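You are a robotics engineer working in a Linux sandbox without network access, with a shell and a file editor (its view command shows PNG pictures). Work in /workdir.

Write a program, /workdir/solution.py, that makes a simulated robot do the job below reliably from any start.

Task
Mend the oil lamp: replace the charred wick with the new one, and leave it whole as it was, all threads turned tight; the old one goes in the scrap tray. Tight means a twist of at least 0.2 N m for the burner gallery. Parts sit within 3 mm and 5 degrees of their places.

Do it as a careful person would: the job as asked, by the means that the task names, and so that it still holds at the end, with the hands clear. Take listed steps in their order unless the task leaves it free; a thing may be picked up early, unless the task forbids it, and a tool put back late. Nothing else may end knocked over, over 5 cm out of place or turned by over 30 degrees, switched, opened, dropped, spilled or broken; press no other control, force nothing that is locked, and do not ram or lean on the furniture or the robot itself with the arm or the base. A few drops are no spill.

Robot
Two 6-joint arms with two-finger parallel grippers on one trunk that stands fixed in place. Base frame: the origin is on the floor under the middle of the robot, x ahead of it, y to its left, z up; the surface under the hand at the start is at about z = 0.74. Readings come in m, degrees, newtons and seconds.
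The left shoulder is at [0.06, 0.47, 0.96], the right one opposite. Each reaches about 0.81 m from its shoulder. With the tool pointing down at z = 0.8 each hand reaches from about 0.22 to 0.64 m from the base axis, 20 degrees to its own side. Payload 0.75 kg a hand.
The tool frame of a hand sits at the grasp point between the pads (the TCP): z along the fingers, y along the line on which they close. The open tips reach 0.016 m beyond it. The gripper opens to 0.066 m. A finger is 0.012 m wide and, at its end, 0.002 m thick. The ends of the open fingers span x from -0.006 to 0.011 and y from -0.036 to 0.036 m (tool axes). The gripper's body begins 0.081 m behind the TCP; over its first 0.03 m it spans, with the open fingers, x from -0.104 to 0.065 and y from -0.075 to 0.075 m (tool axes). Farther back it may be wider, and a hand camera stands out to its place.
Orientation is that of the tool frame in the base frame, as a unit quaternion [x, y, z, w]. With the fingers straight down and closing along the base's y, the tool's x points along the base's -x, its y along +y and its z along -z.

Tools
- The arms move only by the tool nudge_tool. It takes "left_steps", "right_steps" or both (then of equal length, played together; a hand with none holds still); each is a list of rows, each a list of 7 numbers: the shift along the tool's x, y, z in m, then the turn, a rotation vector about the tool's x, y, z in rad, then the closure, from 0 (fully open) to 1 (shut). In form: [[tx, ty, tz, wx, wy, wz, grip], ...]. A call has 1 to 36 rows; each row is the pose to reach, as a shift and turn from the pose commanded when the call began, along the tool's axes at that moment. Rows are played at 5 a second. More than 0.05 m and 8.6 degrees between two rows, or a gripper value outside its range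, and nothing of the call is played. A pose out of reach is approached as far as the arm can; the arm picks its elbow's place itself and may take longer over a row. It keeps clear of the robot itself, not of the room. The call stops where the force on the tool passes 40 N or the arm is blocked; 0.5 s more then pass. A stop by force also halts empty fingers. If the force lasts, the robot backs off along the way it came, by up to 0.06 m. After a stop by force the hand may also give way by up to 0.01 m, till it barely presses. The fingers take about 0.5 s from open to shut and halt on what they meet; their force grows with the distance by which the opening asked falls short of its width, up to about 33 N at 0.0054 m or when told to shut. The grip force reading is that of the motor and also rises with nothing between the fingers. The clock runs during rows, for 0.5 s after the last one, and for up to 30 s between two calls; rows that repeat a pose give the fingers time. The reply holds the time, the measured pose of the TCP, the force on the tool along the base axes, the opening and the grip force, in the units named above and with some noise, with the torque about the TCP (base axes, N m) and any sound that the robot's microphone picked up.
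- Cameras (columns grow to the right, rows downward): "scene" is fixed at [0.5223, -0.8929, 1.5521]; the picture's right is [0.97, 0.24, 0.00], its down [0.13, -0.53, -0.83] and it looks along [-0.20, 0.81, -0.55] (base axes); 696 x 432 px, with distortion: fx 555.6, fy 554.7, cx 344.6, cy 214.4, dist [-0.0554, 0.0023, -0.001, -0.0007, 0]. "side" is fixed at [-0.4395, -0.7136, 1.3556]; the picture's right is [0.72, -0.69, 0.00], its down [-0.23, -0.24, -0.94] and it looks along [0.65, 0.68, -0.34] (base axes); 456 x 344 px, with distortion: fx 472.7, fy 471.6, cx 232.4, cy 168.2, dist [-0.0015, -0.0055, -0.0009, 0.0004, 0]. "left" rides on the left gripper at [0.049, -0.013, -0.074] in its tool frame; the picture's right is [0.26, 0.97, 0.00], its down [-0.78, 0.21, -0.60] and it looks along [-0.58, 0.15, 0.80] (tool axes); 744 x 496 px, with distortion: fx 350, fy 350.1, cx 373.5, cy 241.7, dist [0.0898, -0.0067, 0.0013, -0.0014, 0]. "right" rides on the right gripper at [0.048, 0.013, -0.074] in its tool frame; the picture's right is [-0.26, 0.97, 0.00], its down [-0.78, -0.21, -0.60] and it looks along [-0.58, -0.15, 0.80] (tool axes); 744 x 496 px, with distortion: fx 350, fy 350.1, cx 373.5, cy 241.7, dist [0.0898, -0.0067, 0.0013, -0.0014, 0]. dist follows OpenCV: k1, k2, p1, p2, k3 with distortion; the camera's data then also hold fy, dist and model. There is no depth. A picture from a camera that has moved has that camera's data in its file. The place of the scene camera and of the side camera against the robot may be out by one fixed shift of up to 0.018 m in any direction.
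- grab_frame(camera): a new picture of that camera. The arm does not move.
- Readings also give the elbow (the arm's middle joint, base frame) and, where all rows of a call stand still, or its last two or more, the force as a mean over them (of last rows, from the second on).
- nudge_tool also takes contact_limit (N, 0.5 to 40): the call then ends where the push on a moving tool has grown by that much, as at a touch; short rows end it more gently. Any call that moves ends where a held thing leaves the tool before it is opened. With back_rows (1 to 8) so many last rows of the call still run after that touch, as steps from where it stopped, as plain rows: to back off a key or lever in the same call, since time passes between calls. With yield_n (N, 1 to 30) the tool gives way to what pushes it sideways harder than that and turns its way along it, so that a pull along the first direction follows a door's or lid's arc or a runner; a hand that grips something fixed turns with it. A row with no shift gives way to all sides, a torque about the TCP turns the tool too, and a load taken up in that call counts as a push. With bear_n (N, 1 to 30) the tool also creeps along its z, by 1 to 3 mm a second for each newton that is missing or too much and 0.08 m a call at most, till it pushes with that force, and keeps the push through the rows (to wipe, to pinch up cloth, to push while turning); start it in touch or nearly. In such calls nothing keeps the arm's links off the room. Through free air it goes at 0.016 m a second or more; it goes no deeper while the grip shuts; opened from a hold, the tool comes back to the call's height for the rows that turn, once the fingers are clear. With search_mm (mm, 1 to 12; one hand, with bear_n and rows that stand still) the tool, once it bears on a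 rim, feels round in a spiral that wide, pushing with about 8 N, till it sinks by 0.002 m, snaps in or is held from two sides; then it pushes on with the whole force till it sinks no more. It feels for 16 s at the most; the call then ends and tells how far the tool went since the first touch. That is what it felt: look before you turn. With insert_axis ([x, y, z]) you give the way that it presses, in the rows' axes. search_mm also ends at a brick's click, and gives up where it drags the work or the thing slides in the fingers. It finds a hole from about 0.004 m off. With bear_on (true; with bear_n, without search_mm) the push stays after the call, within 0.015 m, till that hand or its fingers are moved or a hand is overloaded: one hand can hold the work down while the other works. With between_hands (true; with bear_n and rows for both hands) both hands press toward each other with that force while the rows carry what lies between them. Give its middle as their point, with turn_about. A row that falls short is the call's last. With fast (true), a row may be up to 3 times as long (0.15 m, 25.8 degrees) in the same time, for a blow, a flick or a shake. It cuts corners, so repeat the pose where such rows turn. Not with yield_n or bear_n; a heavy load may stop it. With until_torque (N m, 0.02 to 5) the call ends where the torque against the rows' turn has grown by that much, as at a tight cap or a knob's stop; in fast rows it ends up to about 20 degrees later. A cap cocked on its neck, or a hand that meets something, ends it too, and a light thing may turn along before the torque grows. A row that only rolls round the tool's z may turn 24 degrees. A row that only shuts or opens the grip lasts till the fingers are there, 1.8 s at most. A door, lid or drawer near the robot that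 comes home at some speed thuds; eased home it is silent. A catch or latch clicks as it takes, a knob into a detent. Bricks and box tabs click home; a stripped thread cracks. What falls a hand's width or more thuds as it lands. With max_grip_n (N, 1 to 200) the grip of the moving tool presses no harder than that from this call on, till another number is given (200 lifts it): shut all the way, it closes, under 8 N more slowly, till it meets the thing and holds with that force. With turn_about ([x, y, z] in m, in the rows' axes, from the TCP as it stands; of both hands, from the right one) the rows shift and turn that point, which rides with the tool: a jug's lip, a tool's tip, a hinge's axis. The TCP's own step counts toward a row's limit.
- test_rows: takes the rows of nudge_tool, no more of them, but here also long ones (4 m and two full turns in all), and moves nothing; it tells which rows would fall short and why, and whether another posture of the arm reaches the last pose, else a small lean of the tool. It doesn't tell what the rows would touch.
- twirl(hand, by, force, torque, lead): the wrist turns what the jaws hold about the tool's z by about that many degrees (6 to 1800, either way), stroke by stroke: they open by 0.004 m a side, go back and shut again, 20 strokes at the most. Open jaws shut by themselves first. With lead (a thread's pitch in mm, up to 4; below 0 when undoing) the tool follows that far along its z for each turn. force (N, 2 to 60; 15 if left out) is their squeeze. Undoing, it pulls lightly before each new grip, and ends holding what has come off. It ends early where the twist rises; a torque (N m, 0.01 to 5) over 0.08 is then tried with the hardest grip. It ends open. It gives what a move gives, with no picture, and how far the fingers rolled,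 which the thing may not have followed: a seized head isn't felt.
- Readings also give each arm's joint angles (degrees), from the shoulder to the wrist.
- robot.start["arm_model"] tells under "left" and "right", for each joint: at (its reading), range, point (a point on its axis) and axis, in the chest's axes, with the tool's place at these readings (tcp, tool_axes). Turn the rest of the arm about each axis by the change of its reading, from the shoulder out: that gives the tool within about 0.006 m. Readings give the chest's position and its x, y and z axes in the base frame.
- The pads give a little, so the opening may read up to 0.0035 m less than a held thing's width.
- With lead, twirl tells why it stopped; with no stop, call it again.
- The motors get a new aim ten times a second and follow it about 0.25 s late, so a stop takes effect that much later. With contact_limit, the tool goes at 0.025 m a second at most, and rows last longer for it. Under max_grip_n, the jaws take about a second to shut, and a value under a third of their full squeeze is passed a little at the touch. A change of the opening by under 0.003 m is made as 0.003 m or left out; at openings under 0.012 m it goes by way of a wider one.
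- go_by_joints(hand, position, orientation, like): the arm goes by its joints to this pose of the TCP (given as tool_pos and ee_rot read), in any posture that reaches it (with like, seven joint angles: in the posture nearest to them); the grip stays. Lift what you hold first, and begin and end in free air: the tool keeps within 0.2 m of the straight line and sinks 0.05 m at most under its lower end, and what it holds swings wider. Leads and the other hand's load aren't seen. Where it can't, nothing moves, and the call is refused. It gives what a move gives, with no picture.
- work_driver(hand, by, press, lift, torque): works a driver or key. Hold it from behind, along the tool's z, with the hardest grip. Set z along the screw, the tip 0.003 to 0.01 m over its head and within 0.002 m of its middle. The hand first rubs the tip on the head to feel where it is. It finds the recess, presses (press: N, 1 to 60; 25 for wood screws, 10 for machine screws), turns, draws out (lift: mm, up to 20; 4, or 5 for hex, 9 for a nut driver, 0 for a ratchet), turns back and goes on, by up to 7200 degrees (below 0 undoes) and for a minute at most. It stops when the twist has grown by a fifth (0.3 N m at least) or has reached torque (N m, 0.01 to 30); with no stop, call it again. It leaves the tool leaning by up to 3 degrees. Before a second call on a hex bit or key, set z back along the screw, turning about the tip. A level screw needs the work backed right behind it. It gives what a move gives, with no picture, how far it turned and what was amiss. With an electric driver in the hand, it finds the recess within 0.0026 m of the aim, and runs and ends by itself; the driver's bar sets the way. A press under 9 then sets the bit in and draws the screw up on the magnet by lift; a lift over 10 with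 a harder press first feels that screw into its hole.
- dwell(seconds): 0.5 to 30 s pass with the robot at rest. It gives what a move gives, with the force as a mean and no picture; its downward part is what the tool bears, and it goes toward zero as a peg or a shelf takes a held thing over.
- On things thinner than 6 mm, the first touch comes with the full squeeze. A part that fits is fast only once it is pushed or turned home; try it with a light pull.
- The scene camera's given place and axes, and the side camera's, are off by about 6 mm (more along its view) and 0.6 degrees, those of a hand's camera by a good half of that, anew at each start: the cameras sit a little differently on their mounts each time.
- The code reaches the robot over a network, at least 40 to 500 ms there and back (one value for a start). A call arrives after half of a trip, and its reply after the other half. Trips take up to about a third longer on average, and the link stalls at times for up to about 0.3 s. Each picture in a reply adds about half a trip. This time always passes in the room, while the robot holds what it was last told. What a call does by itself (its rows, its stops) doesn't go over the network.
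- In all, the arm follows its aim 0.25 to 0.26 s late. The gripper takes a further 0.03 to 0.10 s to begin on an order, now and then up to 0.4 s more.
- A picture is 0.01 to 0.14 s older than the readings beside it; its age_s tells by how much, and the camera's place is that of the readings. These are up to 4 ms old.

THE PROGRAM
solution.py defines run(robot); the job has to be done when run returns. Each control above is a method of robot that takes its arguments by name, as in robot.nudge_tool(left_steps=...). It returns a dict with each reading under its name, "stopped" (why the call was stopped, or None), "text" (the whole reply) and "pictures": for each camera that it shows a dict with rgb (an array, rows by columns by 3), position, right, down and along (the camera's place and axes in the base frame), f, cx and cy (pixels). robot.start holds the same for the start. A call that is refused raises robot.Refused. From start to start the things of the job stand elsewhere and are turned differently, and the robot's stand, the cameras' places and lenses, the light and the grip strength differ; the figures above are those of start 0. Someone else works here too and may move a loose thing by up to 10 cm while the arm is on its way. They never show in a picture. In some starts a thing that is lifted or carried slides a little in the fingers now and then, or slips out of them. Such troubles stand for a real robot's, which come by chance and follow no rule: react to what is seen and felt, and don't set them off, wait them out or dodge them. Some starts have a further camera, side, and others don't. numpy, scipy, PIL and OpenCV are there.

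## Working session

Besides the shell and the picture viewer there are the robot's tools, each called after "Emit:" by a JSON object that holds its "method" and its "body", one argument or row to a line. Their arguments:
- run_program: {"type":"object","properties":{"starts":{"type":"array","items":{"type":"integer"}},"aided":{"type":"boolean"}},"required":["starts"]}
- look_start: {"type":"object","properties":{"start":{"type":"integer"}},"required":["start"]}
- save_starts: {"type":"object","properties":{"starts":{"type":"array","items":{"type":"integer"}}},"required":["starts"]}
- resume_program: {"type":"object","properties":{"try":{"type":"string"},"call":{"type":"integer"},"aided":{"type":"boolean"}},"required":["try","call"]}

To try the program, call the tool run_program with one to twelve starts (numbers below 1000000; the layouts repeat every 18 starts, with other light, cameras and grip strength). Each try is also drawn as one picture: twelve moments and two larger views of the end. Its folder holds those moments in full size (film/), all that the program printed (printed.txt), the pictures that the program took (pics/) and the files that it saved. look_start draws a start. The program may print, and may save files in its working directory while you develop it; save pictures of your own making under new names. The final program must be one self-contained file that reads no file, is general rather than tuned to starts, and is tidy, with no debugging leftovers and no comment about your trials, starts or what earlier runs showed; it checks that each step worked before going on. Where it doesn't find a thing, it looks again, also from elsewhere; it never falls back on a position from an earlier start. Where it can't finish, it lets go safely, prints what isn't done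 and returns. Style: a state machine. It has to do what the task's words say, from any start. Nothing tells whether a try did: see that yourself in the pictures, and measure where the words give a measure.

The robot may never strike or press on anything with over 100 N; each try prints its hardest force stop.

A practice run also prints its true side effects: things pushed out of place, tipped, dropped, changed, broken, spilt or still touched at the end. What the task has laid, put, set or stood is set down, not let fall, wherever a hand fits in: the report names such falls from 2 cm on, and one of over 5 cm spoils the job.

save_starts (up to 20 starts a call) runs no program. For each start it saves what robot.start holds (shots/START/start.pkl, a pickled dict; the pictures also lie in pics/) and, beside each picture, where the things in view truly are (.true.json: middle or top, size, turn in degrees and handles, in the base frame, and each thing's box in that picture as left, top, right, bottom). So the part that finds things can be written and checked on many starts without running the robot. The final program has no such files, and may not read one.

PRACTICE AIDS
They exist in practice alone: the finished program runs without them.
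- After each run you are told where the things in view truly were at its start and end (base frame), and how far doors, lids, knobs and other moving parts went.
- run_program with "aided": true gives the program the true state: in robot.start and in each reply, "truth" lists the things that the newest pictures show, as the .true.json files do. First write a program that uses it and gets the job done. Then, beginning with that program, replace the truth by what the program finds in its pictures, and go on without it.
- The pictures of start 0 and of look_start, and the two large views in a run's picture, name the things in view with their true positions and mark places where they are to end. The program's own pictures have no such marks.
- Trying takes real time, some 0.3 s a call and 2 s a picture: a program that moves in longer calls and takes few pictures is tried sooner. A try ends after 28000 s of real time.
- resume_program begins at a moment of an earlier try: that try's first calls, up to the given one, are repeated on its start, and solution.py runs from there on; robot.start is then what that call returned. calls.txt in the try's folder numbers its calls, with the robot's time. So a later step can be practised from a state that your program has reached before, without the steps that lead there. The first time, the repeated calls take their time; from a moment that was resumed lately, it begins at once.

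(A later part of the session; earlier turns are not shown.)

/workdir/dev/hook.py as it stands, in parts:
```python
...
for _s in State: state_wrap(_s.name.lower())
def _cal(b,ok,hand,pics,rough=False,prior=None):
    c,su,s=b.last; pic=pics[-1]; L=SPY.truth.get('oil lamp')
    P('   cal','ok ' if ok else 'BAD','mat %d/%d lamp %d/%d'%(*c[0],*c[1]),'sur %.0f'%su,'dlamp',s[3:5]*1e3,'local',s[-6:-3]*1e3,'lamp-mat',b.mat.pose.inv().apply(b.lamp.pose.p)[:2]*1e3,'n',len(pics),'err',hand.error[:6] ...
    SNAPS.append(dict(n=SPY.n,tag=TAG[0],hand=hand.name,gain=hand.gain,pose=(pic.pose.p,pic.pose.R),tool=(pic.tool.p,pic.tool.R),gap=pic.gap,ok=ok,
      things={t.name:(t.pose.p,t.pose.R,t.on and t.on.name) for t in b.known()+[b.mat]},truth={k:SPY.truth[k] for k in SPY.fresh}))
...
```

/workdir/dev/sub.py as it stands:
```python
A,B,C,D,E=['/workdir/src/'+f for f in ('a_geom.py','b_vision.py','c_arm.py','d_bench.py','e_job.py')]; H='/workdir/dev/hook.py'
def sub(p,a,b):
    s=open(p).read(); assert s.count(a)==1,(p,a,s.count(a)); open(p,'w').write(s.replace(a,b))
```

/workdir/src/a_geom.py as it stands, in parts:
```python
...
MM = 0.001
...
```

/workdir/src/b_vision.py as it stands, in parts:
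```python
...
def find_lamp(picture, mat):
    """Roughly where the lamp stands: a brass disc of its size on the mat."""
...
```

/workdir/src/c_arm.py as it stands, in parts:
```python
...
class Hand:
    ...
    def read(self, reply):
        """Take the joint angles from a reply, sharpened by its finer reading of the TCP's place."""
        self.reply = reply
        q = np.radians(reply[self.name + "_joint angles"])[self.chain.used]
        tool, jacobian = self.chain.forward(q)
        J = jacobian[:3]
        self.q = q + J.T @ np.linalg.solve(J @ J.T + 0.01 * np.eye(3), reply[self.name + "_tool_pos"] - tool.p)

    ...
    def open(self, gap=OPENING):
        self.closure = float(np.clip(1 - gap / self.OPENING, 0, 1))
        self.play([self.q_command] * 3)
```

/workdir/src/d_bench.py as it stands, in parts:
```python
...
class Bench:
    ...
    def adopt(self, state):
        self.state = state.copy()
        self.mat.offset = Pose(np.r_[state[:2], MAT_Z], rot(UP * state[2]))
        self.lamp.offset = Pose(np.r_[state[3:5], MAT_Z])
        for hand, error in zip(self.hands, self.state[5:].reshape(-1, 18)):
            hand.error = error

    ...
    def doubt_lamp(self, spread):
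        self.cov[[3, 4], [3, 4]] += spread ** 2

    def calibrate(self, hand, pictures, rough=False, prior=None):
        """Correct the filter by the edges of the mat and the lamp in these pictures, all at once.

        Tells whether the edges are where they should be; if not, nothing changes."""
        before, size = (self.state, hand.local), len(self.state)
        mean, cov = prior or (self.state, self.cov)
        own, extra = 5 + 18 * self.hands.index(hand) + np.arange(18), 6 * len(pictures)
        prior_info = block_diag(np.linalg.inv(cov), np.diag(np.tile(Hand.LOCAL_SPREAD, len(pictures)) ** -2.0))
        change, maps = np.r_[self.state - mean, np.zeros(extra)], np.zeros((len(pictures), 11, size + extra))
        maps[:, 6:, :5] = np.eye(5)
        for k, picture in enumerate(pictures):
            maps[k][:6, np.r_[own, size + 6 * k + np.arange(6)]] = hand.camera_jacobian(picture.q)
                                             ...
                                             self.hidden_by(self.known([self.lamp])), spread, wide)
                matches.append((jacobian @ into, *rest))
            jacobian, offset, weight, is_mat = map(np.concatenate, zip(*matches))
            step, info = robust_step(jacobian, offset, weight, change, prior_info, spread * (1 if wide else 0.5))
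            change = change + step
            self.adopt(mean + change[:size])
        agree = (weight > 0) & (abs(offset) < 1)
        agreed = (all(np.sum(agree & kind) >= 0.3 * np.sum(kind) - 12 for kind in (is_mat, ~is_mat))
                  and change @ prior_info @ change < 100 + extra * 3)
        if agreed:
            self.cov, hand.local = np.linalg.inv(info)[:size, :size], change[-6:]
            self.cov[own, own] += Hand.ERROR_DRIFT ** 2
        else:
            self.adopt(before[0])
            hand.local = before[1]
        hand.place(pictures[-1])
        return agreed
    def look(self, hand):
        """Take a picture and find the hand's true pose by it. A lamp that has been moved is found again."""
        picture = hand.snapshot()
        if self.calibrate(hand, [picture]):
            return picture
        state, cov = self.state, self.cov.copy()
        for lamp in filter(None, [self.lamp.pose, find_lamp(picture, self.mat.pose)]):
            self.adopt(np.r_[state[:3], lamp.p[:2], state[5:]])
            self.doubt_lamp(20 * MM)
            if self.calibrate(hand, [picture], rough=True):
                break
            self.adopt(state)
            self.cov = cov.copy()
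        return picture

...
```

View /workdir/pics/m.jpg

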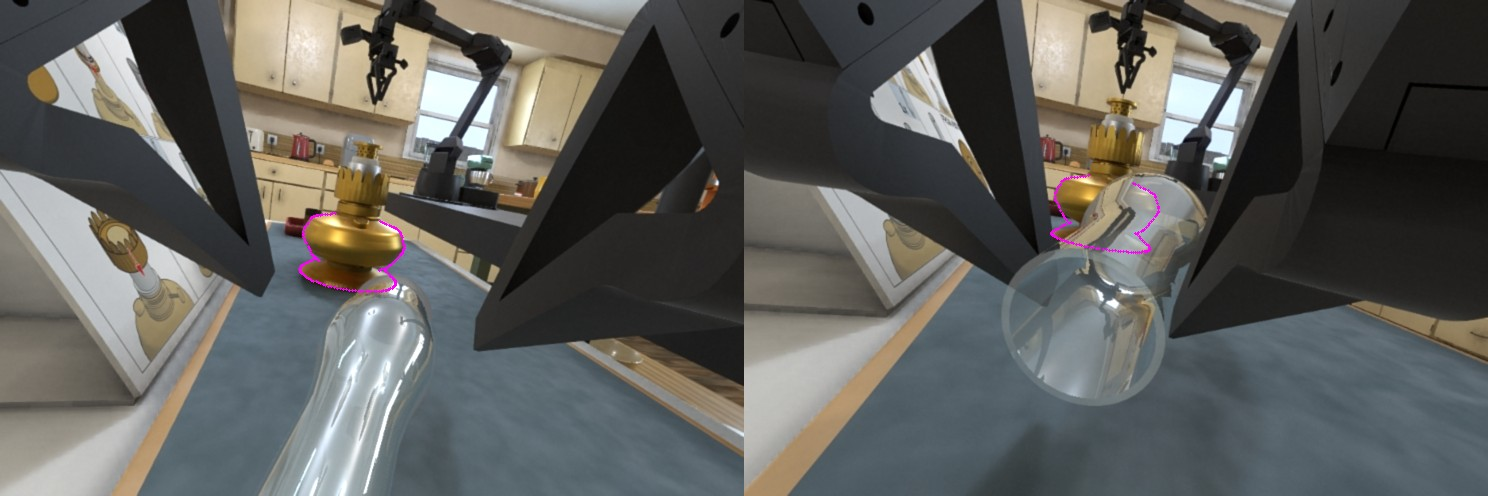

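```bash
cd /workdir && sed -n 1,282p src/a_geom.py
```

```text
"""Mend the oil lamp: take it apart, swap the charred wick for the new one, put it together."""
from collections import Counter
from enum import Enum, auto
from functools import cached_property
from itertools import islice, product

import cv2
import numpy as np
from scipy.linalg import block_diag
from scipy.spatial import cKDTree
from scipy.spatial.transform import Rotation

MM = 0.001
DEG = np.pi / 180
UP = np.array([0.0, 0.0, 1.0])
TABLE_Z = 0.74
MAT_Z = TABLE_Z + 12 * MM
MAT_HALF = np.array([142.0, 322.0]) * MM      # the blue mat inside the board's wooden border
TRAY_SIZE = np.array([90.0, 110.0]) * MM
TRAY_FLOOR = 4 * MM
THREAD_LENGTH, PITCH = 4 * MM, 2 * MM         # of the burner gallery
FINGERTIP = np.array([3.07, 0, 16.4]) * MM    # the middle of the shut fingers' end in the tool frame
BACKDROP_HEIGHT = 0.26                        # of the leaflet, which leans away behind the board
STAND_CORNER = np.array([0.185, 0.839])       # just outside the upper front edge of the robot's stand: x, z


class Trouble(Exception):
    """A step did not work."""


# ---------------------------------------------------------------- geometry

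def rot(vector):
    return cv2.Rodrigues(np.asarray(vector, float))[0]


def rotvec(matrix):
    return Rotation.from_matrix(matrix).as_rotvec()


def unit(v):
    return v / (np.linalg.norm(v, axis=-1, keepdims=True) + 1e-12)


def lattice(*axes):
    return np.stack(np.meshgrid(*axes, indexing="ij"), -1).reshape(-1, len(axes))


def bearing(vector):
    return np.arctan2(vector[1], vector[0])


def ahead(heading):
    return np.array([np.cos(heading), np.sin(heading), 0.0])


def wrapped(angle):
    return (angle + np.pi) % (2 * np.pi) - np.pi


def apart(a, b):
    """The level distance between places."""
    return np.linalg.norm((a - b)[..., :2], axis=-1)


def tilted(heading, tilt):
    """The axes of a part that faces along heading, with its top tilted that way."""
    return rot(UP * heading) @ rot([0, tilt, 0])


class Pose:
    def __init__(self, p=(0, 0, 0), R=None):
        self.p = np.array(p, float)
        self.R = np.eye(3) if R is None else np.array(R, float)

    def __matmul__(self, other):
        return Pose(self.p + self.R @ other.p, self.R @ other.R)

    def inv(self):
        return Pose(-self.R.T @ self.p, self.R.T)

    def apply(self, points):
        return points @ self.R.T + self.p

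    def shifted(self, shift):
        return Pose(self.p + shift, self.R)

    def raised(self, height):
        return self.shifted(UP * height)

    def plus(self, step):
        """Shifted by step[:3] and turned about its own origin by step[3:]."""
        return Pose(self.p + step[:3], rot(step[3:]) @ self.R)

    def minus(self, other):
        return np.r_[self.p - other.p, rotvec(self.R @ other.R.T)]

    def turned_about(self, point, turn):
        R = rot(turn)
        return Pose(point + R @ (self.p - point), R @ self.R)

    @property
    def tilt(self):
        return np.arccos(np.clip(self.R[2, 2], -1, 1))

    @property
    def upright(self):
        return self.tilt < 5 * DEG

    @property
    def heading(self):
        return bearing(self.R[:, 1]) - np.pi / 2

    def facing(self, heading):
        """The pose of a turned part when it is spun about its own axis to face along heading."""
        tilt = np.arctan2(self.R[:, 2] @ ahead(heading), self.R[2, 2])
        return Pose(self.p, tilted(heading, 0.0 if self.upright else tilt))


def tool_down(heading, lean=0.0):
    """Tool axes with the camera looking along heading and the fingers leaning that way."""
    return tilted(heading, -lean) @ np.diag([-1.0, 1.0, -1.0])


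class Edges:
    """Points on visible edges, with the direction along the edge and the outward one."""

    def __init__(self, at, along, out):
        self.at, self.along, self.out = at, along, out

    def __len__(self):
        return len(self.at)

    def __getitem__(self, keep):
        return Edges(self.at[keep], self.along[keep], self.out[keep])

    @staticmethod
    def join(sets):
        return Edges(*(np.vstack([getattr(e, k) for e in sets]) for k in ("at", "along", "out")))

    def placed(self, pose):
        return Edges(pose.apply(self.at), self.along @ pose.R.T, self.out @ pose.R.T)


def line_edges(start, end, out, step):
    start, end = np.array(start, float), np.array(end, float)
    count = int(np.linalg.norm(end - start) / step)
    return Edges(np.linspace(start, end, count + 2)[1:-1], np.tile(unit(end - start), (count, 1)),
                 np.tile(np.array(out, float), (count, 1)))


def swept(flat, angles):
    """Points or directions given as (radius, height), turned round the z axis."""
    flat = np.broadcast_to(flat, (len(angles), 2))
    return np.c_[flat[:, 0] * np.cos(angles), flat[:, 0] * np.sin(angles), flat[:, 1]]


def circle_edges(radius, height, step):
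    angles = np.linspace(0, 2 * np.pi, int(2 * np.pi * radius / step), endpoint=False)
    return Edges(swept([radius, height], angles), swept([1, 0], angles + np.pi / 2), swept([1, 0], angles))


class Shape:
    """A turned part. Its profile lists (radius, height) in mm, anticlockwise round the material.

    Its edges in a picture are the outline of the sides listed and the rims, given like the profile;
    the low rims count only when it is seen from the side or from below."""
    CELL = 0.1 * MM

    def __init__(self, profile, rims, low_rims=(), sides=(), clear=False):
        self.profile, self.rims, self.sides = np.array(profile, float) * MM, np.array(rims, float) * MM, sides
        self.all_rims = np.array([*rims, *low_rims], float) * MM
        self.radius, self.height = self.profile.max(0)
        cells = np.round(self.profile / self.CELL).astype(np.int32) + [0, 10]
        cells[self.profile[:, 0] == 0, 0] = -10
        solid = np.zeros((cells[:, 1].max() + 10, cells[:, 0].max() + 10), np.uint8)
        self.solid = solid if clear else cv2.erode(cv2.fillPoly(solid, [cells], 1), np.ones((3, 3)))
        self.lying = min(np.arange(60, 120, 0.2) * DEG,
                         key=lambda tilt: self.foot_height(tilt) + self.height / 2 * np.cos(tilt))

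    def foot_height(self, tilt):
        """How far the middle of its foot is above its lowest point."""
        return np.max(self.profile @ [abs(np.sin(tilt)), -np.cos(tilt)])

    def resting(self, place, heading=0.0, tilt=0.0):
        """Its pose when it touches a level surface, so tilted, with its middle over this place."""
        return Pose(place + UP * self.foot_height(tilt) - ahead(heading) * np.sin(tilt) * self.height / 2,
                    tilted(heading, tilt))

    def hides(self, points, eye):
        """Which points the part hides from the eye, both given in the part's own frame."""
        ray, to_middle = unit(eye - points), UP * self.height / 2 - points
        middle = np.sum(to_middle * ray, 1)
        bound = np.hypot(self.radius, self.height / 2)
        near = np.sum(to_middle ** 2, 1) - middle ** 2 < bound ** 2
        points, ray, middle = points[near], ray[near], middle[near]
        first = np.maximum(middle - bound, 0.7 * MM)
        reach = first[:, None] + np.maximum(middle + bound - first, 0)[:, None] * np.linspace(0, 1, 80) ** 1.4
        way = points[:, None] + ray[:, None] * reach[..., None]
        row = np.clip(way[..., 2] / self.CELL + 10.5, 0, self.solid.shape[0] - 1).astype(int)
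        col = np.minimum(np.hypot(way[..., 0], way[..., 1]) / self.CELL + 0.5, self.solid.shape[1] - 1).astype(int)
        near[near] = self.solid[row, col].any(1)
        return near

    def edges(self, eye, step):
        rims = self.rims if eye[2] - self.height > 0.4 * apart(eye, 0) else self.all_rims
        found = [circle_edges(radius, height, step) for radius, height in rims]
        along = unit(np.roll(self.profile, -1, 0) - self.profile)
        normal = np.c_[along[:, 1], -along[:, 0]]
        for i in self.sides:
            start, end = self.profile[i], self.profile[i + 1]
            flat = start + along[i] * np.arange(step / 2, np.linalg.norm(end - start), step)[:, None]
            cosine = (flat[:, 0] + normal[i, 1] * (flat[:, 1] - eye[2]) / normal[i, 0]) / np.hypot(*eye[:2])
            flat, spread = flat[abs(cosine) < 1], np.arccos(cosine[abs(cosine) < 1])
            for angles in (bearing(eye) + spread, bearing(eye) - spread):
                found.append(Edges(swept(flat, angles), swept(along[i], angles), swept(normal[i], angles)))
            if i - 1 in self.sides and along[i] @ normal[i - 1] < 0:
                rim = circle_edges(*start, step)
                before, after = (rim.out * n[0] + UP * n[1] for n in (normal[i - 1], normal[i]))
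                facing = [np.sum(n * (eye - rim.at), 1) > 0 for n in (before, after)]
                found.append(Edges(rim.at, rim.along, before + after)[facing[0] != facing[1]])
        edges = Edges.join(found)
        return edges[~self.hides(edges.at, eye)]


LAMP = Shape([(0, 3.4), (54.6, 3.4), (54.6, 4.2), (36, 18), (44, 23), (54.7, 39.4), (55.8, 41.7), (56.3, 44.3),
              (56.2, 47), (55.4, 49.5), (50.8, 59.3), (49.6, 61.2), (47.9, 62.6), (45.8, 63.6), (23, 70.2),
              (22, 92), (10.6, 92), (10.6, 128), (0, 128)], rims=[(54.6, 3.4)], sides=range(1, 14))
CENTRE_TUBE = Shape([(9.5, 0), (10.6, 0), (10.6, 36), (9.5, 36)], rims=[(9.5, 36), (10.6, 36)])
WICK = Shape([(11.6, 0), (20, 0), (20, 3), (14.3, 3), (14.3, 40), (11.6, 40)],
             rims=[(14.3, 40), (11.6, 40), (20, 3)], low_rims=[(20, 0), (11.6, 0)], sides=[3])
TUBE = Shape([(15.3, 0), (21, 0), (21, 2), (17, 2), (17, 31), (15.3, 31)],
             rims=[(17, 31), (15.3, 31), (21, 2), (15.3, 0)], low_rims=[(21, 0)], sides=[3])
SPREADER = Shape([(0, 0), (7.3, 0), (8.5, 14), (10.5, 14), (10.5, 30.5), (16, 30.5), (16, 32.5), (0, 32.5)],
                 rims=[(16, 32.5), (16, 30.5), (7.3, 0)], low_rims=[(10.5, 14)], sides=[1, 3])
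GALLERY = Shape([(22.5, 0), (28.5, 0), (28.5, 30), (26.5, 30), (26.5, 17), (18.5, 17), (18.5, 13), (22.5, 13)],
                rims=[(18.5, 17), (18.5, 13), (26.5, 17)], low_rims=[(28.5, 0), (22.5, 0)])
CHIMNEY = Shape([(0, 0), (25, 0), (25.4, 12), (27.6, 24), (28.7, 34), (29, 42), (28.6, 49), (27.2, 56), (21.2, 80),
                 (19.5, 89), (18.5, 102), (18, 140), (0, 140)],
                rims=[(18, 140), (16.1, 140)], low_rims=[(25, 0)], sides=range(1, 11), clear=True)


def mat_edges(step):
    """Where the wooden border meets the mat, in the mat's frame; outward is away from the wood."""
    corners = np.c_[MAT_HALF * [[-1, -1], [1, -1], [1, 1], [-1, 1]], np.zeros(4)]
    return Edges.join([line_edges(a, b, np.cross(UP, unit(b - a)), step)
                       for a, b in zip(corners, np.roll(corners, -1, 0))])


def finger_corners(gap, side, length):
    """A finger's outline in the tool frame: up the far edge, across the tip, back along the near edge."""
    far, near = (FINGERTIP + [x * MM, side * gap / 2, 0] for x in (-4.87, 4.87))
    outer = near + [0, side * 2.45 * MM, 0]
    return np.array([far + length * np.array([-0.357, side * 0.098, -1]), far, near, outer,
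                     outer + length * np.array([0.207, side * 0.415, -1])])


def finger_edges(gap, length):
    sets = []
    for side in (-1, 1):
        c = finger_corners(gap, side, length)
        sets += [line_edges(c[0], c[1], (-1, -side, 0), 1.5 * MM), line_edges(c[1], c[2], (0, -side, 0.3), 0.7 * MM),
                 line_edges(c[3], c[4], (1, 0, 0), 1.5 * MM)]
    return Edges.join(sets)


def box_points(*spans):
    return lattice(*(np.linspace(a, b, int(abs(b - a) / step) + 2) for (a, b), step in zip(spans, (20, 20, 60)))) * MM


GRIPPER_BODY = np.vstack([box_points((-30, 30), (-75, 75), (-81, -111)),        # the fingers' rail
                          box_points((45, 72), (-30, 30), (-64, -95)),          # the camera
                          box_points((-110, -55), (-28, 28), (-100, -145)),     # the bracket opposite
                          box_points((-40, 39), (-39, 40), (-140, -240))])      # the wrist


def gripper_hull(gap):
    """Points on the outside of the fingers and of the rest of the gripper, in the tool frame."""
    fingers = [np.linspace(c[i], c[j], 7) for c in (finger_corners(gap, side, 70 * MM) for side in (-1, 1))
               for i, j in ((1, 0), (3, 4))]
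    carriages = lattice([-25, 0, 25], gap / 2 / MM + np.array([0, 17, 35]), [-52]) * MM
    return np.vstack(fingers + [carriages, carriages * [1, -1, 1], GRIPPER_BODY])
```

```bash
cd /workdir && cat > /tmp/e.py <<'E'
exec(open('/workdir/dev/sub.py').read())
sub(D,'''    def calibrate(self, hand, pictures, rough=False, prior=None):
        """Correct the filter by the edges of the mat and the lamp in these pictures, all at once.

        Tells whether the edges are where they should be; if not, nothing changes."""''','''    def calibrate(self, hand, pictures, rough=False, prior=None, proof=0.0):
        """Correct the filter by the edges of the mat and the lamp in these pictures, all at once.

        Tells whether the edges are where they should be; if not, nothing changes. With proof, well over
        that share of the lamp's edges has to be found."""''')
sub(D,'''                  and change @ prior_info @ change < 100 + extra * 3)''','''                  and np.sum(agree & ~is_mat) >= proof * (np.sum(~is_mat) + 60)
                  and change @ prior_info @ change < 100 + extra * 3)''')
sub(D,'''        for lamp in filter(None, [self.lamp.pose, find_lamp(picture, self.mat.pose)]):
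            self.adopt(np.r_[state[:3], lamp.p[:2], state[5:]])
            self.doubt_lamp(20 * MM)
            if self.calibrate(hand, [picture], rough=True):
                break
''','''        for lamp, proof in zip(filter(None, [self.lamp.pose, find_lamp(picture, self.mat.pose)]), (0.15, 0.4)):
            self.adopt(np.r_[state[:3], lamp.p[:2], state[5:]])
            self.doubt_lamp(20 * MM)
            if self.calibrate(hand, [picture], rough=True, proof=proof):
                break
''')
sub(H,'def _cal(b,ok,hand,pics,rough=False,prior=None):','def _cal(b,ok,hand,pics,rough=False,prior=None,proof=0):')
E
python3 /tmp/e.py; grep -n "chimney" runs/038_start108/log.txt | grep -E "WHERE|==|DROPPED" | sed 's/  */ /g' | cut -c1-260 | head -20; echo; for f in runs/03[5-8]*/log.txt; do echo -n "$(grep -c 'wick_in_tube True' $f) "; done; echo; grep -E "wick_in_tube|==|!!|DROPPED" runs/038_start102/log.txt | sed -n 10,70p | sed 's/  */ /g' | cut -c1-150
```

```text
19: 12 27 == grasp chimney left lean 0 -> mat
31: 21 44 == lift chimney left lean 0 -> mat
40: 26 51 == set_down chimney left lean 0 -> mat
279:196 360 WHERE [('new wick', 364, 16, 772, 0), ('wick tube', 409, 347, 767, 0), ('flame spreader', 259, 348, 768, 0), ('lamp chimney', 332, 259, 822, 0), ('burner gallery', 333, 378, 768, 0), ('charred wick', 401, -127, 776, 0), ('scrap tray', 390, -125, 76
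350:235 421 WHERE [('new wick', 360, 125, 864, 0), ('wick tube', 415, 269, 767, 0), ('flame spreader', 259, 348, 768, 0), ('lamp chimney', 332, 259, 822, 0), ('burner gallery', 333, 378, 768, 0), ('charred wick', 401, -127, 776, 0), ('scrap tray', 390, -125, 7
442:292 523 WHERE [('new wick', 360, 124, 864, 0), ('wick tube', 359, 124, 862, 0), ('flame spreader', 198, 287, 768, 180), ('lamp chimney', 332, 259, 822, 0), ('burner gallery', 333, 378, 768, 0), ('charred wick', 401, -127, 776, 0), ('scrap tray', 390, -125,
478:308 563 == grasp chimney left lean 0 -> mat
490:317 580 == lift chimney left lean 0 -> mat
496:319 582 == set_down chimney left lean 0 -> mat
748:433 937 WHERE [('new wick', 360, 124, 864, 0), ('wick tube', 359, 124, 862, 0), ('flame spreader', 187, 309, 768, 180), ('lamp chimney', 362, 259, 822, 0), ('burner gallery', 333, 378, 768, 0), ('charred wick', 401, -127, 776, 0), ('scrap tray', 390, -125,
954:518 1226 WHERE [('new wick', 360, 124, 864, 0), ('wick tube', 359, 124, 862, 0), ('flame spreader', 187, 309, 768, 180), ('lamp chimney', 362, 259, 822, 0), ('burner gallery', 333, 378, 768, 0), ('charred wick', 401, -127, 776, 0), ('scrap tray', 390, -125
1137:595 1524 WHERE [('new wick', 360, 124, 864, 0), ('wick tube', 359, 124, 862, 0), ('flame spreader', 187, 309, 768, 180), ('lamp chimney', 362, 259, 822, 0), ('burner gallery', 333, 378, 768, 0), ('charred wick', 401, -127, 776, 0), ('scrap tray', 390, -12
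1354:686 1886 WHERE [('new wick', 360, 124, 864, 0), ('wick tube', 359, 124, 862, 0), ('flame spreader', 187, 309, 768, 180), ('lamp chimney', 362, 259, 822, 0), ('burner gallery', 333, 378, 768, 0), ('charred wick', 401, -127, 776, 0), ('scrap tray', 390, -12
1575:779 2249 WHERE [('new wick', 360, 124, 864, 0), ('wick tube', 359, 124, 862, 0), ('flame spreader', 187, 309, 768, 180), ('lamp chimney', 362, 259, 822, 0), ('burner gallery', 333, 378, 768, 0), ('charred wick', 401, -127, 776, 0), ('scrap tray', 390, -12
1792:870 2607 WHERE [('new wick', 360, 124, 864, 0), ('wick tube', 359, 124, 862, 0), ('flame spreader', 187, 309, 768, 180), ('lamp chimney', 362, 259, 822, 0), ('burner gallery', 333, 378, 768, 0), ('charred wick', 401, -127, 776, 0), ('scrap tray', 390, -12

0 0 1 0 0 0 2 1 0 0 0 0 0 0 2 0 1 3 0 0 0 0 0 2 0 1 0 3 21 6 0 0 1 1 0 
 91 197 == set_down burner gallery left lean 0 -> mat
102 216 == choose left lean 0 -> mat
102 216 == grasp flame spreader left lean 0 -> mat
109 231 == lift flame spreader left lean 0 -> mat
113 236 == set_down flame spreader left lean 0 -> mat
117 244 DROPPED flame spreader foot at [ 0.05 -3.51 192.93]
117 244 !! Trouble('the left arm was stopped: the held thing left the tool')
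118 244 == recover flame spreader left lean 0 -> mat
122 250 == search flame spreader left lean 0 -> mat
126 259 == choose left lean 0 -> mat
126 259 == grasp flame spreader left lean 0 -> mat
135 277 == lift flame spreader left lean 0 -> mat
139 282 == set_down flame spreader left lean 0 -> mat
149 300 == choose left lean 0 -> mat
149 300 == grasp wick tube left lean 0 -> mat
159 320 == loosen wick tube left lean 0 -> mat
162 323 wick_in_tube True ratio 0.13 true wick z [0.86, 0.9]
165 330 wick_in_tube False ratio 0.32 true wick z [0.844, 0.884]
165 330 == lift wick tube left lean 0 -> mat
171 339 DROPPED wick tube foot at [ -0.90 -4.00 147.69]
171 339 !! Trouble('the left arm was stopped: the held thing left the tool')
172 339 == recover wick tube left lean 0 -> mat
176 346 == search wick tube left lean 0 -> mat
178 348 == choose left lean 0 -> mat
178 348 == grasp wick tube left lean 0 -> mat
186 363 == loosen wick tube left lean 0 -> mat
189 366 wick_in_tube True ratio 0.16 true wick z [0.863, 0.903]
192 376 wick_in_tube True ratio 0.15 true wick z [0.862, 0.902]
195 385 wick_in_tube True ratio 0.18 true wick z [0.862, 0.902]
198 396 wick_in_tube True ratio 0.18 true wick z [0.864, 0.905]
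201 402 wick_in_tube True ratio 0.16 true wick z [0.86, 0.9]
204 413 wick_in_tube True ratio 0.14 true wick z [0.861, 0.901]
210 425 !! Trouble('the wick clings in its tube')
211 425 == recover wick tube left lean 0 -> mat
215 432 == search wick tube left lean 0 -> mat
217 435 == choose left lean 0 -> mat
217 435 == grasp wick tube left lean 0 -> mat
228 454 == loosen wick tube left lean 0 -> mat
231 457 wick_in_tube True ratio 0.16 true wick z [0.86, 0.9]
234 466 wick_in_tube True ratio 0.12 true wick z [0.862, 0.902]
237 473 wick_in_tube True ratio 0.16 true wick z [0.863, 0.903]
240 483 wick_in_tube True ratio 0.14 true wick z [0.862, 0.902]
243 490 wick_in_tube True ratio 0.16 true wick z [0.861, 0.901]
246 500 wick_in_tube True ratio 0.17 true wick z [0.863, 0.903]
251 511 !! Trouble('the wick clings in its tube')
252 511 == recover wick tube left lean 0 -> mat
256 519 == search wick tube left lean 0 -> mat
258 521 == choose left lean 0 -> mat
258 521 == grasp wick tube left lean 0 -> mat
268 538 == loosen wick tube left lean 0 -> mat
271 542 wick_in_tube True ratio 0.09 true wick z [0.845, 0.886]
274 551 wick_in_tube False ratio 0.22 true wick z [0.844, 0.884]
274 551 == lift wick tube left lean 0 -> mat
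279 559 wick_in_tube True ratio 0.06 true wick z [0.896, 0.936]
279 559 == insert wick tube left lean 0 -> lamp
298 585 == choose left lean 0 -> lamp
298 585 == grasp wick tube left lean 0 -> mat
308 601 == loosen wick tube left lean 0 -> mat
311 604 wick_in_tube True ratio 0.19 true wick z [0.862, 0.902]
314 611 wick_in_tube True ratio 0.15 true wick z [0.86, 0.9]
317 617 wick_in_tube True ratio 0.17 true wick z [0.86, 0.9]
```

```bash
cd /workdir && grep -E "==|!!|DROPPED" runs/038_start103/log.txt | grep -E "spreader|DROPPED|!!" | sed 's/  */ /g' | cut -c1-150; grep -E "==|!!|DROPPED" runs/037_start95/log.txt | grep -A1 -E "insert flame" | sed 's/  */ /g' | cut -c1-150; cat dev/stats.py
```

```text
 99 220 == grasp flame spreader left lean 0 -> mat
107 238 == lift flame spreader left lean 0 -> mat
111 243 == set_down flame spreader left lean 0 -> mat
145 311 DROPPED wick tube foot at [ 1.20 -0.40 147.47]
145 311 !! Trouble('the left arm was stopped: the held thing left the tool')
268 543 DROPPED wick tube foot at [ 55.65 209.64 148.87]
268 543 !! Trouble('the left arm was stopped: the held thing left the tool')
306 608 == grasp flame spreader left lean 0 -> lamp
316 630 == lift flame spreader left lean 0 -> lamp
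318 632 == insert flame spreader left lean 0 -> lamp
405 756 !! Trouble('the flame spreader does not go into its place')
406 756 == recover flame spreader left lean 0 -> lamp
407 759 == set_down flame spreader left lean 0 -> mat
418 779 == grasp flame spreader left lean 0 -> lamp
428 800 == lift flame spreader left lean 0 -> lamp
430 802 == insert flame spreader left lean 0 -> lamp
256 452 == insert flame spreader left lean 0 -> lamp
296 502 == choose left lean 0 -> lamp
"""stats.py RUNPREFIX : per start: insertion looks, fit quality at grasp/release, tightening"""
import sys,glob,re,os,numpy as np,collections
Q=collections.defaultdict(list)
for d in sorted(glob.glob('/workdir/runs/%s*'%sys.argv[1]),key=lambda s:int(s.split('start')[-1])):
    L=open(d+'/log.txt').read().split('\n'); segs=[]
    for l in L:
        if ' == ' in l: segs.append([' '.join(l.split()[3:]),int(l.split()[0]),[]])
        elif segs: segs[-1][2].append(l)
    out=[]
    for name,n,ls in segs:
        w=name.split(); part=' '.join(w[1:w.index('lean')-1])
        fits=[l for l in ls if ' fit '+part in l] if part else []
        if w[0]=='insert': out.append('%s:%d'%(part.split()[-1][:4],sum(' cal ' in l for l in ls)))
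        if w[0] in('insert','set_down','tighten','grasp') and fits and 'in tool' not in fits[-1]:
            Q[w[0],part].append(float(re.search(r' q (\S+)',fits[-1])[1]))
        if w[0]=='tighten':
            W=[re.search(r'W \[(.*?)\]',l)[1].split() for l in ls if ' W [' in l]; T=[float(x[5]) for x in W]; k=int(np.argmax(T))
            out.append('T%.2f>%s'%(T[k],T[k+1:k+3]))
    F=max([np.linalg.norm(np.array(m.split(),float)[:3]) for m in re.findall(r'W \[(.*?)\]','\n'.join(L))] or [0])
    print(os.path.basename(d),*out,'Fmax %.0f'%F,'badcal',sum('cal BAD' in l for l in L),'trouble',sum(' !! ' in l for l in L))
if len(sys.argv)>2:
    for k,v in sorted(Q.items()): print(k,np.sort(v)[:6].tolist(),'n',len(v))
```

```bash
cd /workdir && for p in 035 036 037 038; do python3 dev/stats.py $p; done; W=210 dev/lg 038_start103 318 350
```

```text
035_start78 wick:4 tube:4 spre:4 gall:3 T0.37>[0.0, -0.01] chim:0 chim:4 Fmax 17 badcal 0 trouble 1
035_start79 wick:4 tube:4 spre:4 gall:3 T0.38>[0.12, -0.02] chim:4 Fmax 18 badcal 0 trouble 0
035_start80 wick:4 tube:4 spre:4 gall:3 T0.36>[0.01, -0.01] chim:4 Fmax 17 badcal 0 trouble 0
035_start81 wick:4 tube:4 spre:4 gall:3 T0.40>[-0.01, -0.01] chim:4 Fmax 18 badcal 0 trouble 0
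035_start82 wick:4 tube:4 spre:4 gall:3 T0.39>[0.06, -0.03] chim:4 Fmax 16 badcal 0 trouble 0
035_start83 wick:4 tube:4 spre:4 gall:3 T0.38>[0.02, -0.01] chim:4 Fmax 19 badcal 3 trouble 0
035_start84 wick:4 tube:4 spre:4 gall:3 T0.36>[0.04, 0.0] chim:4 Fmax 17 badcal 0 trouble 1
035_start85 wick:4 tube:4 spre:4 gall:3 T0.36>[0.05, 0.0] chim:4 Fmax 16 badcal 0 trouble 0
035_start86 wick:6 tube:4 spre:4 gall:3 T0.36>[0.06, -0.01] chim:4 Fmax 17 badcal 0 trouble 1
035_start87 wick:4 tube:4 spre:6 gall:3 T0.36>[0.19, -0.04] chim:4 Fmax 18 badcal 0 trouble 0
035_start88 wick:6 tube:4 spre:6 gall:3 T0.39>[0.04, -0.01] chim:4 Fmax 17 badcal 0 trouble 0
035_start89 wick:4 tube:4 spre:4 gall:3 T0.37>[0.04, 0.01] chim:4 Fmax 16 badcal 0 trouble 0
036_start90 wick:4 tube:4 spre:4 gall:3 T0.39>[0.1, -0.02] chim:0 chim:4 Fmax 18 badcal 3 trouble 3
036_start91 Fmax 7 badcal 0 trouble 5
036_start92 tube:4 wick:4 tube:4 spre:4 gall:3 T0.37>[-0.01, 0.05] chim:0 chim:4 Fmax 14 badcal 0 trouble 1
036_start93 Fmax 10 badcal 0 trouble 5
036_start94 wick:4 tube:4 spre:4 gall:3 T0.38>[0.12, 0.02] chim:4 Fmax 17 badcal 0 trouble 0
036_start95 tube:4 wick:4 tube:4 spre:4 gall:3 T0.36>[0.05, 0.0] chim:0 Fmax 17 badcal 0 trouble 5
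036_start96 wick:4 tube:4 spre:4 gall:3 T0.36>[0.08, 0.01] chim:0 chim:4 Fmax 19 badcal 0 trouble 2
036_start97 wick:4 tube:4 spre:4 gall:3 T0.37>[0.06, 0.0] chim:0 Fmax 19 badcal 0 trouble 5
037_start91 wick:4 tube:4 spre:4 gall:3 T0.37>[0.05, 0.0] chim:4 Fmax 16 badcal 0 trouble 3
037_start93 Fmax 9 badcal 3 trouble 7
037_start95 wick:4 tube:4 spre:10 gall:3 T0.36>[0.04, 0.06] chim:0 chim:4 Fmax 21 badcal 0 trouble 1
037_start97 wick:4 tube:4 spre:4 gall:3 T0.40>[0.01, 0.01] chim:0 chim:4 Fmax 21 badcal 5 trouble 1
037_start98 wick:4 tube:4 spre:6 gall:3 T0.39>[0.17, 0.01] chim:0 chim:4 Fmax 16 badcal 1 trouble 2
037_start99 wick:4 tube:4 spre:4 gall:3 T0.36>[0.07, 0.0] chim:4 Fmax 18 badcal 0 trouble 1
037_start100 wick:4 tube:4 spre:4 gall:3 T0.38>[-0.07, 0.03] chim:4 Fmax 19 badcal 1 trouble 2
038_start101 wick:4 tube:4 spre:4 gall:3 T0.36>[0.1, 0.03] chim:4 Fmax 17 badcal 0 trouble 0
038_start102 tube:4 wick:4 tube:4 spre:4 gall:0 gall:0 gall:3 T0.41>[0.12, 0.0] chim:4 Fmax 17 badcal 0 trouble 7
038_start103 wick:4 tube:0 tube:4 spre:25 spre:4 gall:3 T0.37>[0.01, 0.03] chim:4 Fmax 17 badcal 0 trouble 3
038_start104 wick:0 wick:6 tube:4 spre:4 gall:3 T0.36>[0.09, 0.0] chim:4 Fmax 18 badcal 1 trouble 3
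038_start105 Fmax 16 badcal 0 trouble 5
038_start106 wick:4 tube:4 spre:4 gall:3 T0.38>[0.1, 0.02] chim:4 Fmax 17 badcal 0 trouble 0
038_start107 wick:0 wick:4 tube:4 spre:4 gall:3 T0.38>[-0.07, 0.0] chim:0 Fmax 17 badcal 10 trouble 6
038_start108 wick:0 wick:4 tube:4 spre:0 Fmax 17 badcal 7 trouble 9
318 632 cal ok mat 55/66 lamp 0/0 sur 0 dlamp [0.01 -0.06] local [0.03 -0.12 -0.05] lamp-mat [40.42 -0.19] n 1 err 
318 632 fit flame spreader q 0.84 d [0.33 -0.04 0.80] axis [-0.33 -0.29] rel lamp [-101.71 208.80 16.38] in tool [1.74 -0.01 35.86] err [-0.71 0.80 0.38] tilt 0
318 632 fit flame spreader q 0.84 d [0.36 0.09 0.78] axis [-0.36 -0.54] rel lamp [-101.69 208.93 16.36] in tool [1.73 0.11 35.88] err [-0.69 0.93 0.36] tilt 0
318 632 == insert flame spreader left lean 0 -> lamp
319 638 go z 183.1 off [-0.17 -0.39 0.58] 0.29 W [0.43 -0.52 1.44 0.10 0.08 0.04] gap 28.8 
320 638 cal ok mat 61/61 lamp 117/125 sur 0 dlamp [-0.25 0.06] local [0.06 -0.00 0.11] lamp-mat [40.17 -0.15] n 1 err 
320 638 fit flame spreader q 0.82 d [-0.43 0.19 -0.28] axis [1.01 -0.25] rel lamp [-0.30 -0.10 147.18] in tool [2.16 -0.21 36.15] err [-0.30 0.90 0.18] tilt 1
320 638 fit flame spreader q 0.84 d [-0.56 0.20 -0.25] axis [1.24 -0.25] rel lamp [-0.43 -0.09 147.22] in tool [2.25 -0.30 36.12] err [-0.43 0.91 0.22] tilt 1
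321 640 go z 175.0 off [0.15 0.08 -0.71] 0.24 W [1.18 -1.01 2.03 0.07 0.11 0.00] gap 29.1 
322 642 go z 167.2 off [0.31 -0.48 -0.99] 0.13 W [0.88 -0.63 1.46 0.10 0.12 -0.02] gap 28.8 
322 642 lower -> False
323 642 cal ok mat 58/60 lamp 120/124 sur 0 dlamp [0.05 -0.02] local [-0.14 -0.01 0.00] lamp-mat [40.21 -0.17] n 1 err 
323 642 fit flame spreader q 0.68 d [0.26 0.17 1.14] axis [-0.55 -0.26] rel lamp [0.30 -0.32 132.10] in tool [2.11 0.10 35.01] err [-0.70 -0.32 1.10] tilt 4
323 642 fit flame spreader q 0.90 d [1.26 1.37 1.48] axis [-2.58 -2.28] rel lamp [1.31 0.88 132.44] in tool [2.36 1.65 34.66] err [0.31 0.88 1.44] tilt 4
324 644 go z 165.1 off [-0.44 1.16 -2.04] 0.24 W [-2.97 2.49 -0.23 -0.11 -0.08 -0.04] gap 28.5 
325 646 go z 165.8 off [-0.23 -0.33 -1.34] 0.10 W [-0.29 0.77 -1.68 0.02 0.04 -0.01] gap 28.5 
326 648 go z 161.1 off [-0.45 -0.26 -0.46] 0.15 W [1.23 -1.23 1.70 0.11 0.10 0.01] gap 28.2 
327 649 go z 160.0 off [0.09 -0.07 2.65] 0.39 W [0.14 -0.91 11.13 0.17 0.04 -0.01] gap 28.2 
327 649 lower -> True
328 649 cal ok mat 55/58 lamp 117/122 sur 0 dlamp [0.10 -0.12] local [0.06 0.02 0.01] lamp-mat [40.31 -0.30] n 1 err 
328 649 fit flame spreader q 0.62 d [0.67 0.67 2.18] axis [-0.59 -0.18] rel lamp [0.55 0.16 127.72] in tool [2.39 2.45 32.42] err [-0.45 0.16 1.72] tilt 4
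328 649 fit flame spreader q 0.80 d [1.74 1.88 2.44] axis [-2.74 -2.47] rel lamp [1.62 1.37 127.98] in tool [2.58 4.03 32.06] err [0.62 1.37 1.98] tilt 4
329 652 go z 164.1 off [0.40 -0.02 -0.11] 0.09 W [-0.50 0.18 -2.79 -0.09 -0.08 0.03] gap 27.9 
330 652 cal ok mat 56/57 lamp 114/121 sur 0 dlamp [-0.03 0.03] local [-0.04 -0.04 0.04] lamp-mat [40.28 -0.26] n 1 err 
330 652 fit flame spreader q 0.86 d [-0.14 0.10 0.44] axis [-2.68 -2.43] rel lamp [1.77 0.91 132.53] in tool [2.75 3.96 31.63] err [-0.23 0.91 1.53] tilt 4
330 652 fit flame spreader q 0.87 d [-0.11 0.22 0.51] axis [-2.82 -2.61] rel lamp [1.80 1.03 132.61] in tool [2.81 4.06 31.54] err [-0.20 1.03 1.61] tilt 4
331 654 go z 164.4 off [-0.32 0.84 -0.05] 0.09 W [1.12 -1.39 0.90 -0.02 -0.06 -0.01] gap 27.9 
332 656 go z 164.4 off [-0.44 -0.37 -0.02] 0.15 W [1.87 -1.47 -0.38 0.06 0.07 -0.01] gap 27.9 
333 657 go z 165.1 off [0.49 -0.36 0.64] 0.13 W [-3.26 3.19 -0.75 -0.04 -0.07 0.01] gap 27.9 
334 659 go z 165.1 off [0.24 0.04 0.62] 0.06 W [2.63 -2.69 -0.05 0.03 0.02 0.02] gap 27.9 
335 660 go z 160.8 off [0.29 0.27 0.01] 0.07 W [1.01 -0.98 1.98 0.07 0.09 -0.01] gap 27.9 
336 662 go z 158.5 off [0.07 0.20 1.98] 0.09 W [-0.26 0.88 7.43 0.17 0.15 0.00] gap 27.9 
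336 662 lower -> True
337 662 cal ok mat 57/61 lamp 108/118 sur 0 dlamp [-0.01 -0.04] local [-0.04 0.01 0.06] lamp-mat [40.28 -0.30] n 1 err 
337 662 fit flame spreader q 0.81 d [-0.08 0.05 0.12] axis [0.06 0.09] rel lamp [0.16 -0.24 127.11] in tool [2.83 3.92 31.50] err [-0.84 0.76 0.11] tilt 0
337 662 fit flame spreader q 0.80 d [-0.21 0.20 0.26] axis [0.19 -0.08] rel lamp [0.03 -0.09 127.25] in tool [3.03 3.90 31.37] err [-0.97 0.91 0.25] tilt 0
338 664 go z 162.1 off [-0.03 -0.28 -0.76] 0.08 W [-0.70 0.62 -2.96 -0.08 -0.10 0.02] gap 28.2 
339 664 cal ok mat 57/62 lamp 109/118 sur 0 dlamp [0.01 0.07] local [-0.03 -0.07 0.04] lamp-mat [40.29 -0.23] n 1 err 
339 664 fit flame spreader q 0.80 d [-0.05 0.07 0.05] axis [0.21 0.06] rel lamp [0.31 -0.45 130.74] in tool [2.92 3.92 31.46] err [-0.69 0.55 0.74] tilt 0
339 664 fit flame spreader q 0.81 d [-0.05 0.07 0.04] axis [0.23 0.05] rel lamp [0.31 -0.45 130.73] in tool [2.92 3.92 31.46] err [-0.69 0.55 0.73] tilt 0
340 666 go z 158.0 off [-0.87 -0.13 -1.06] 0.13 W [0.94 -1.12 1.64 0.08 0.09 -0.03] gap 27.9 
341 668 go z 154.4 off [-0.84 -0.01 -1.31] 0.41 W [-3.33 3.15 -0.05 0.13 0.09 -0.04] gap 27.9 
341 668 lower -> False
342 670 go z 150.3 off [0.10 -0.26 1.52] 0.27 W [0.47 0.40 8.65 0.23 0.08 -0.02] gap 27.6 
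342 670 lower -> True
343 670 cal ok mat 57/59 lamp 108/119 sur 0 dlamp [0.03 -0.09] local [-0.00 0.01 0.03] lamp-mat [40.32 -0.33] n 1 err 
343 670 fit flame spreader q 0.84 d [0.05 0.12 0.03] axis [0.34 -0.13] rel lamp [0.03 0.02 118.57] in tool [2.97 4.03 31.41] err [-0.97 1.02 0.57] tilt 0
343 670 fit flame spreader q 0.82 d [-0.11 0.26 0.18] axis [0.51 -0.27] rel lamp [-0.13 0.16 118.72] in tool [3.18 3.99 31.26] err [-1.13 1.16 0.72] tilt 0
344 672 go z 154.0 off [-0.17 -0.19 -0.24] 0.30 W [-1.30 1.17 -3.55 -0.06 -0.09 0.02] gap 28.2 
345 672 cal ok mat 58/61 lamp 106/116 sur 0 dlamp [-0.00 -0.02] local [-0.01 0.01 0.03] lamp-mat [40.31 -0.34] n 1 err 
345 672 fit flame spreader q 0.82 d [-0.10 -0.07 0.01] axis [0.64 -0.31] rel lamp [-0.07 -0.14 122.46] in tool [2.98 3.91 31.42] err [-1.07 0.86 0.46] tilt 1
345 672 fit flame spreader q 0.81 d [-0.20 -0.01 0.07] axis [0.80 -0.38] rel lamp [-0.17 -0.08 122.52] in tool [3.10 3.86 31.36] err [-1.17 0.92 0.52] tilt 1
346 674 go z 154.7 off [-0.02 -0.71 0.49] 0.34 W [2.74 -3.19 -0.47 0.10 0.14 0.01] gap 27.9 
347 676 go z 154.7 off [-0.03 -0.82 0.09] 0.09 W [-2.12 0.79 -1.10 0.03 0.04 0.02] gap 27.9 
348 678 go z 150.2 off [0.23 -0.18 1.45] 0.30 W [0.11 0.22 9.02 0.20 0.05 0.01] gap 27.9 
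348 678 lower -> True
349 678 cal ok mat 57/61 lamp 113/122 sur 0 dlamp [0.10 -0.04] local [0.02 0.01 0.01] lamp-mat [40.41 -0.38] n 1 err 
349 678 fit flame spreader q 0.78 d [0.07 0.08 -0.17] axis [0.53 -0.04] rel lamp [0.23 -0.16 118.39] in tool [3.00 4.04 31.57] err [-0.77 -0.16 0.39] tilt 1
349 678 fit flame spreader q 0.80 d [-0.25 0.39 0.12] axis [0.89 -0.43] rel lamp [-0.08 0.15 118.68] in tool [3.44 3.97 31.28] err [-1.08 0.15 0.68] tilt 1
350 680 go z 155.5 off [-0.13 0.19 1.20] 0.05 W [-0.90 0.19 -2.88 -0.10 -0.09 0.04] gap 27.9 
```

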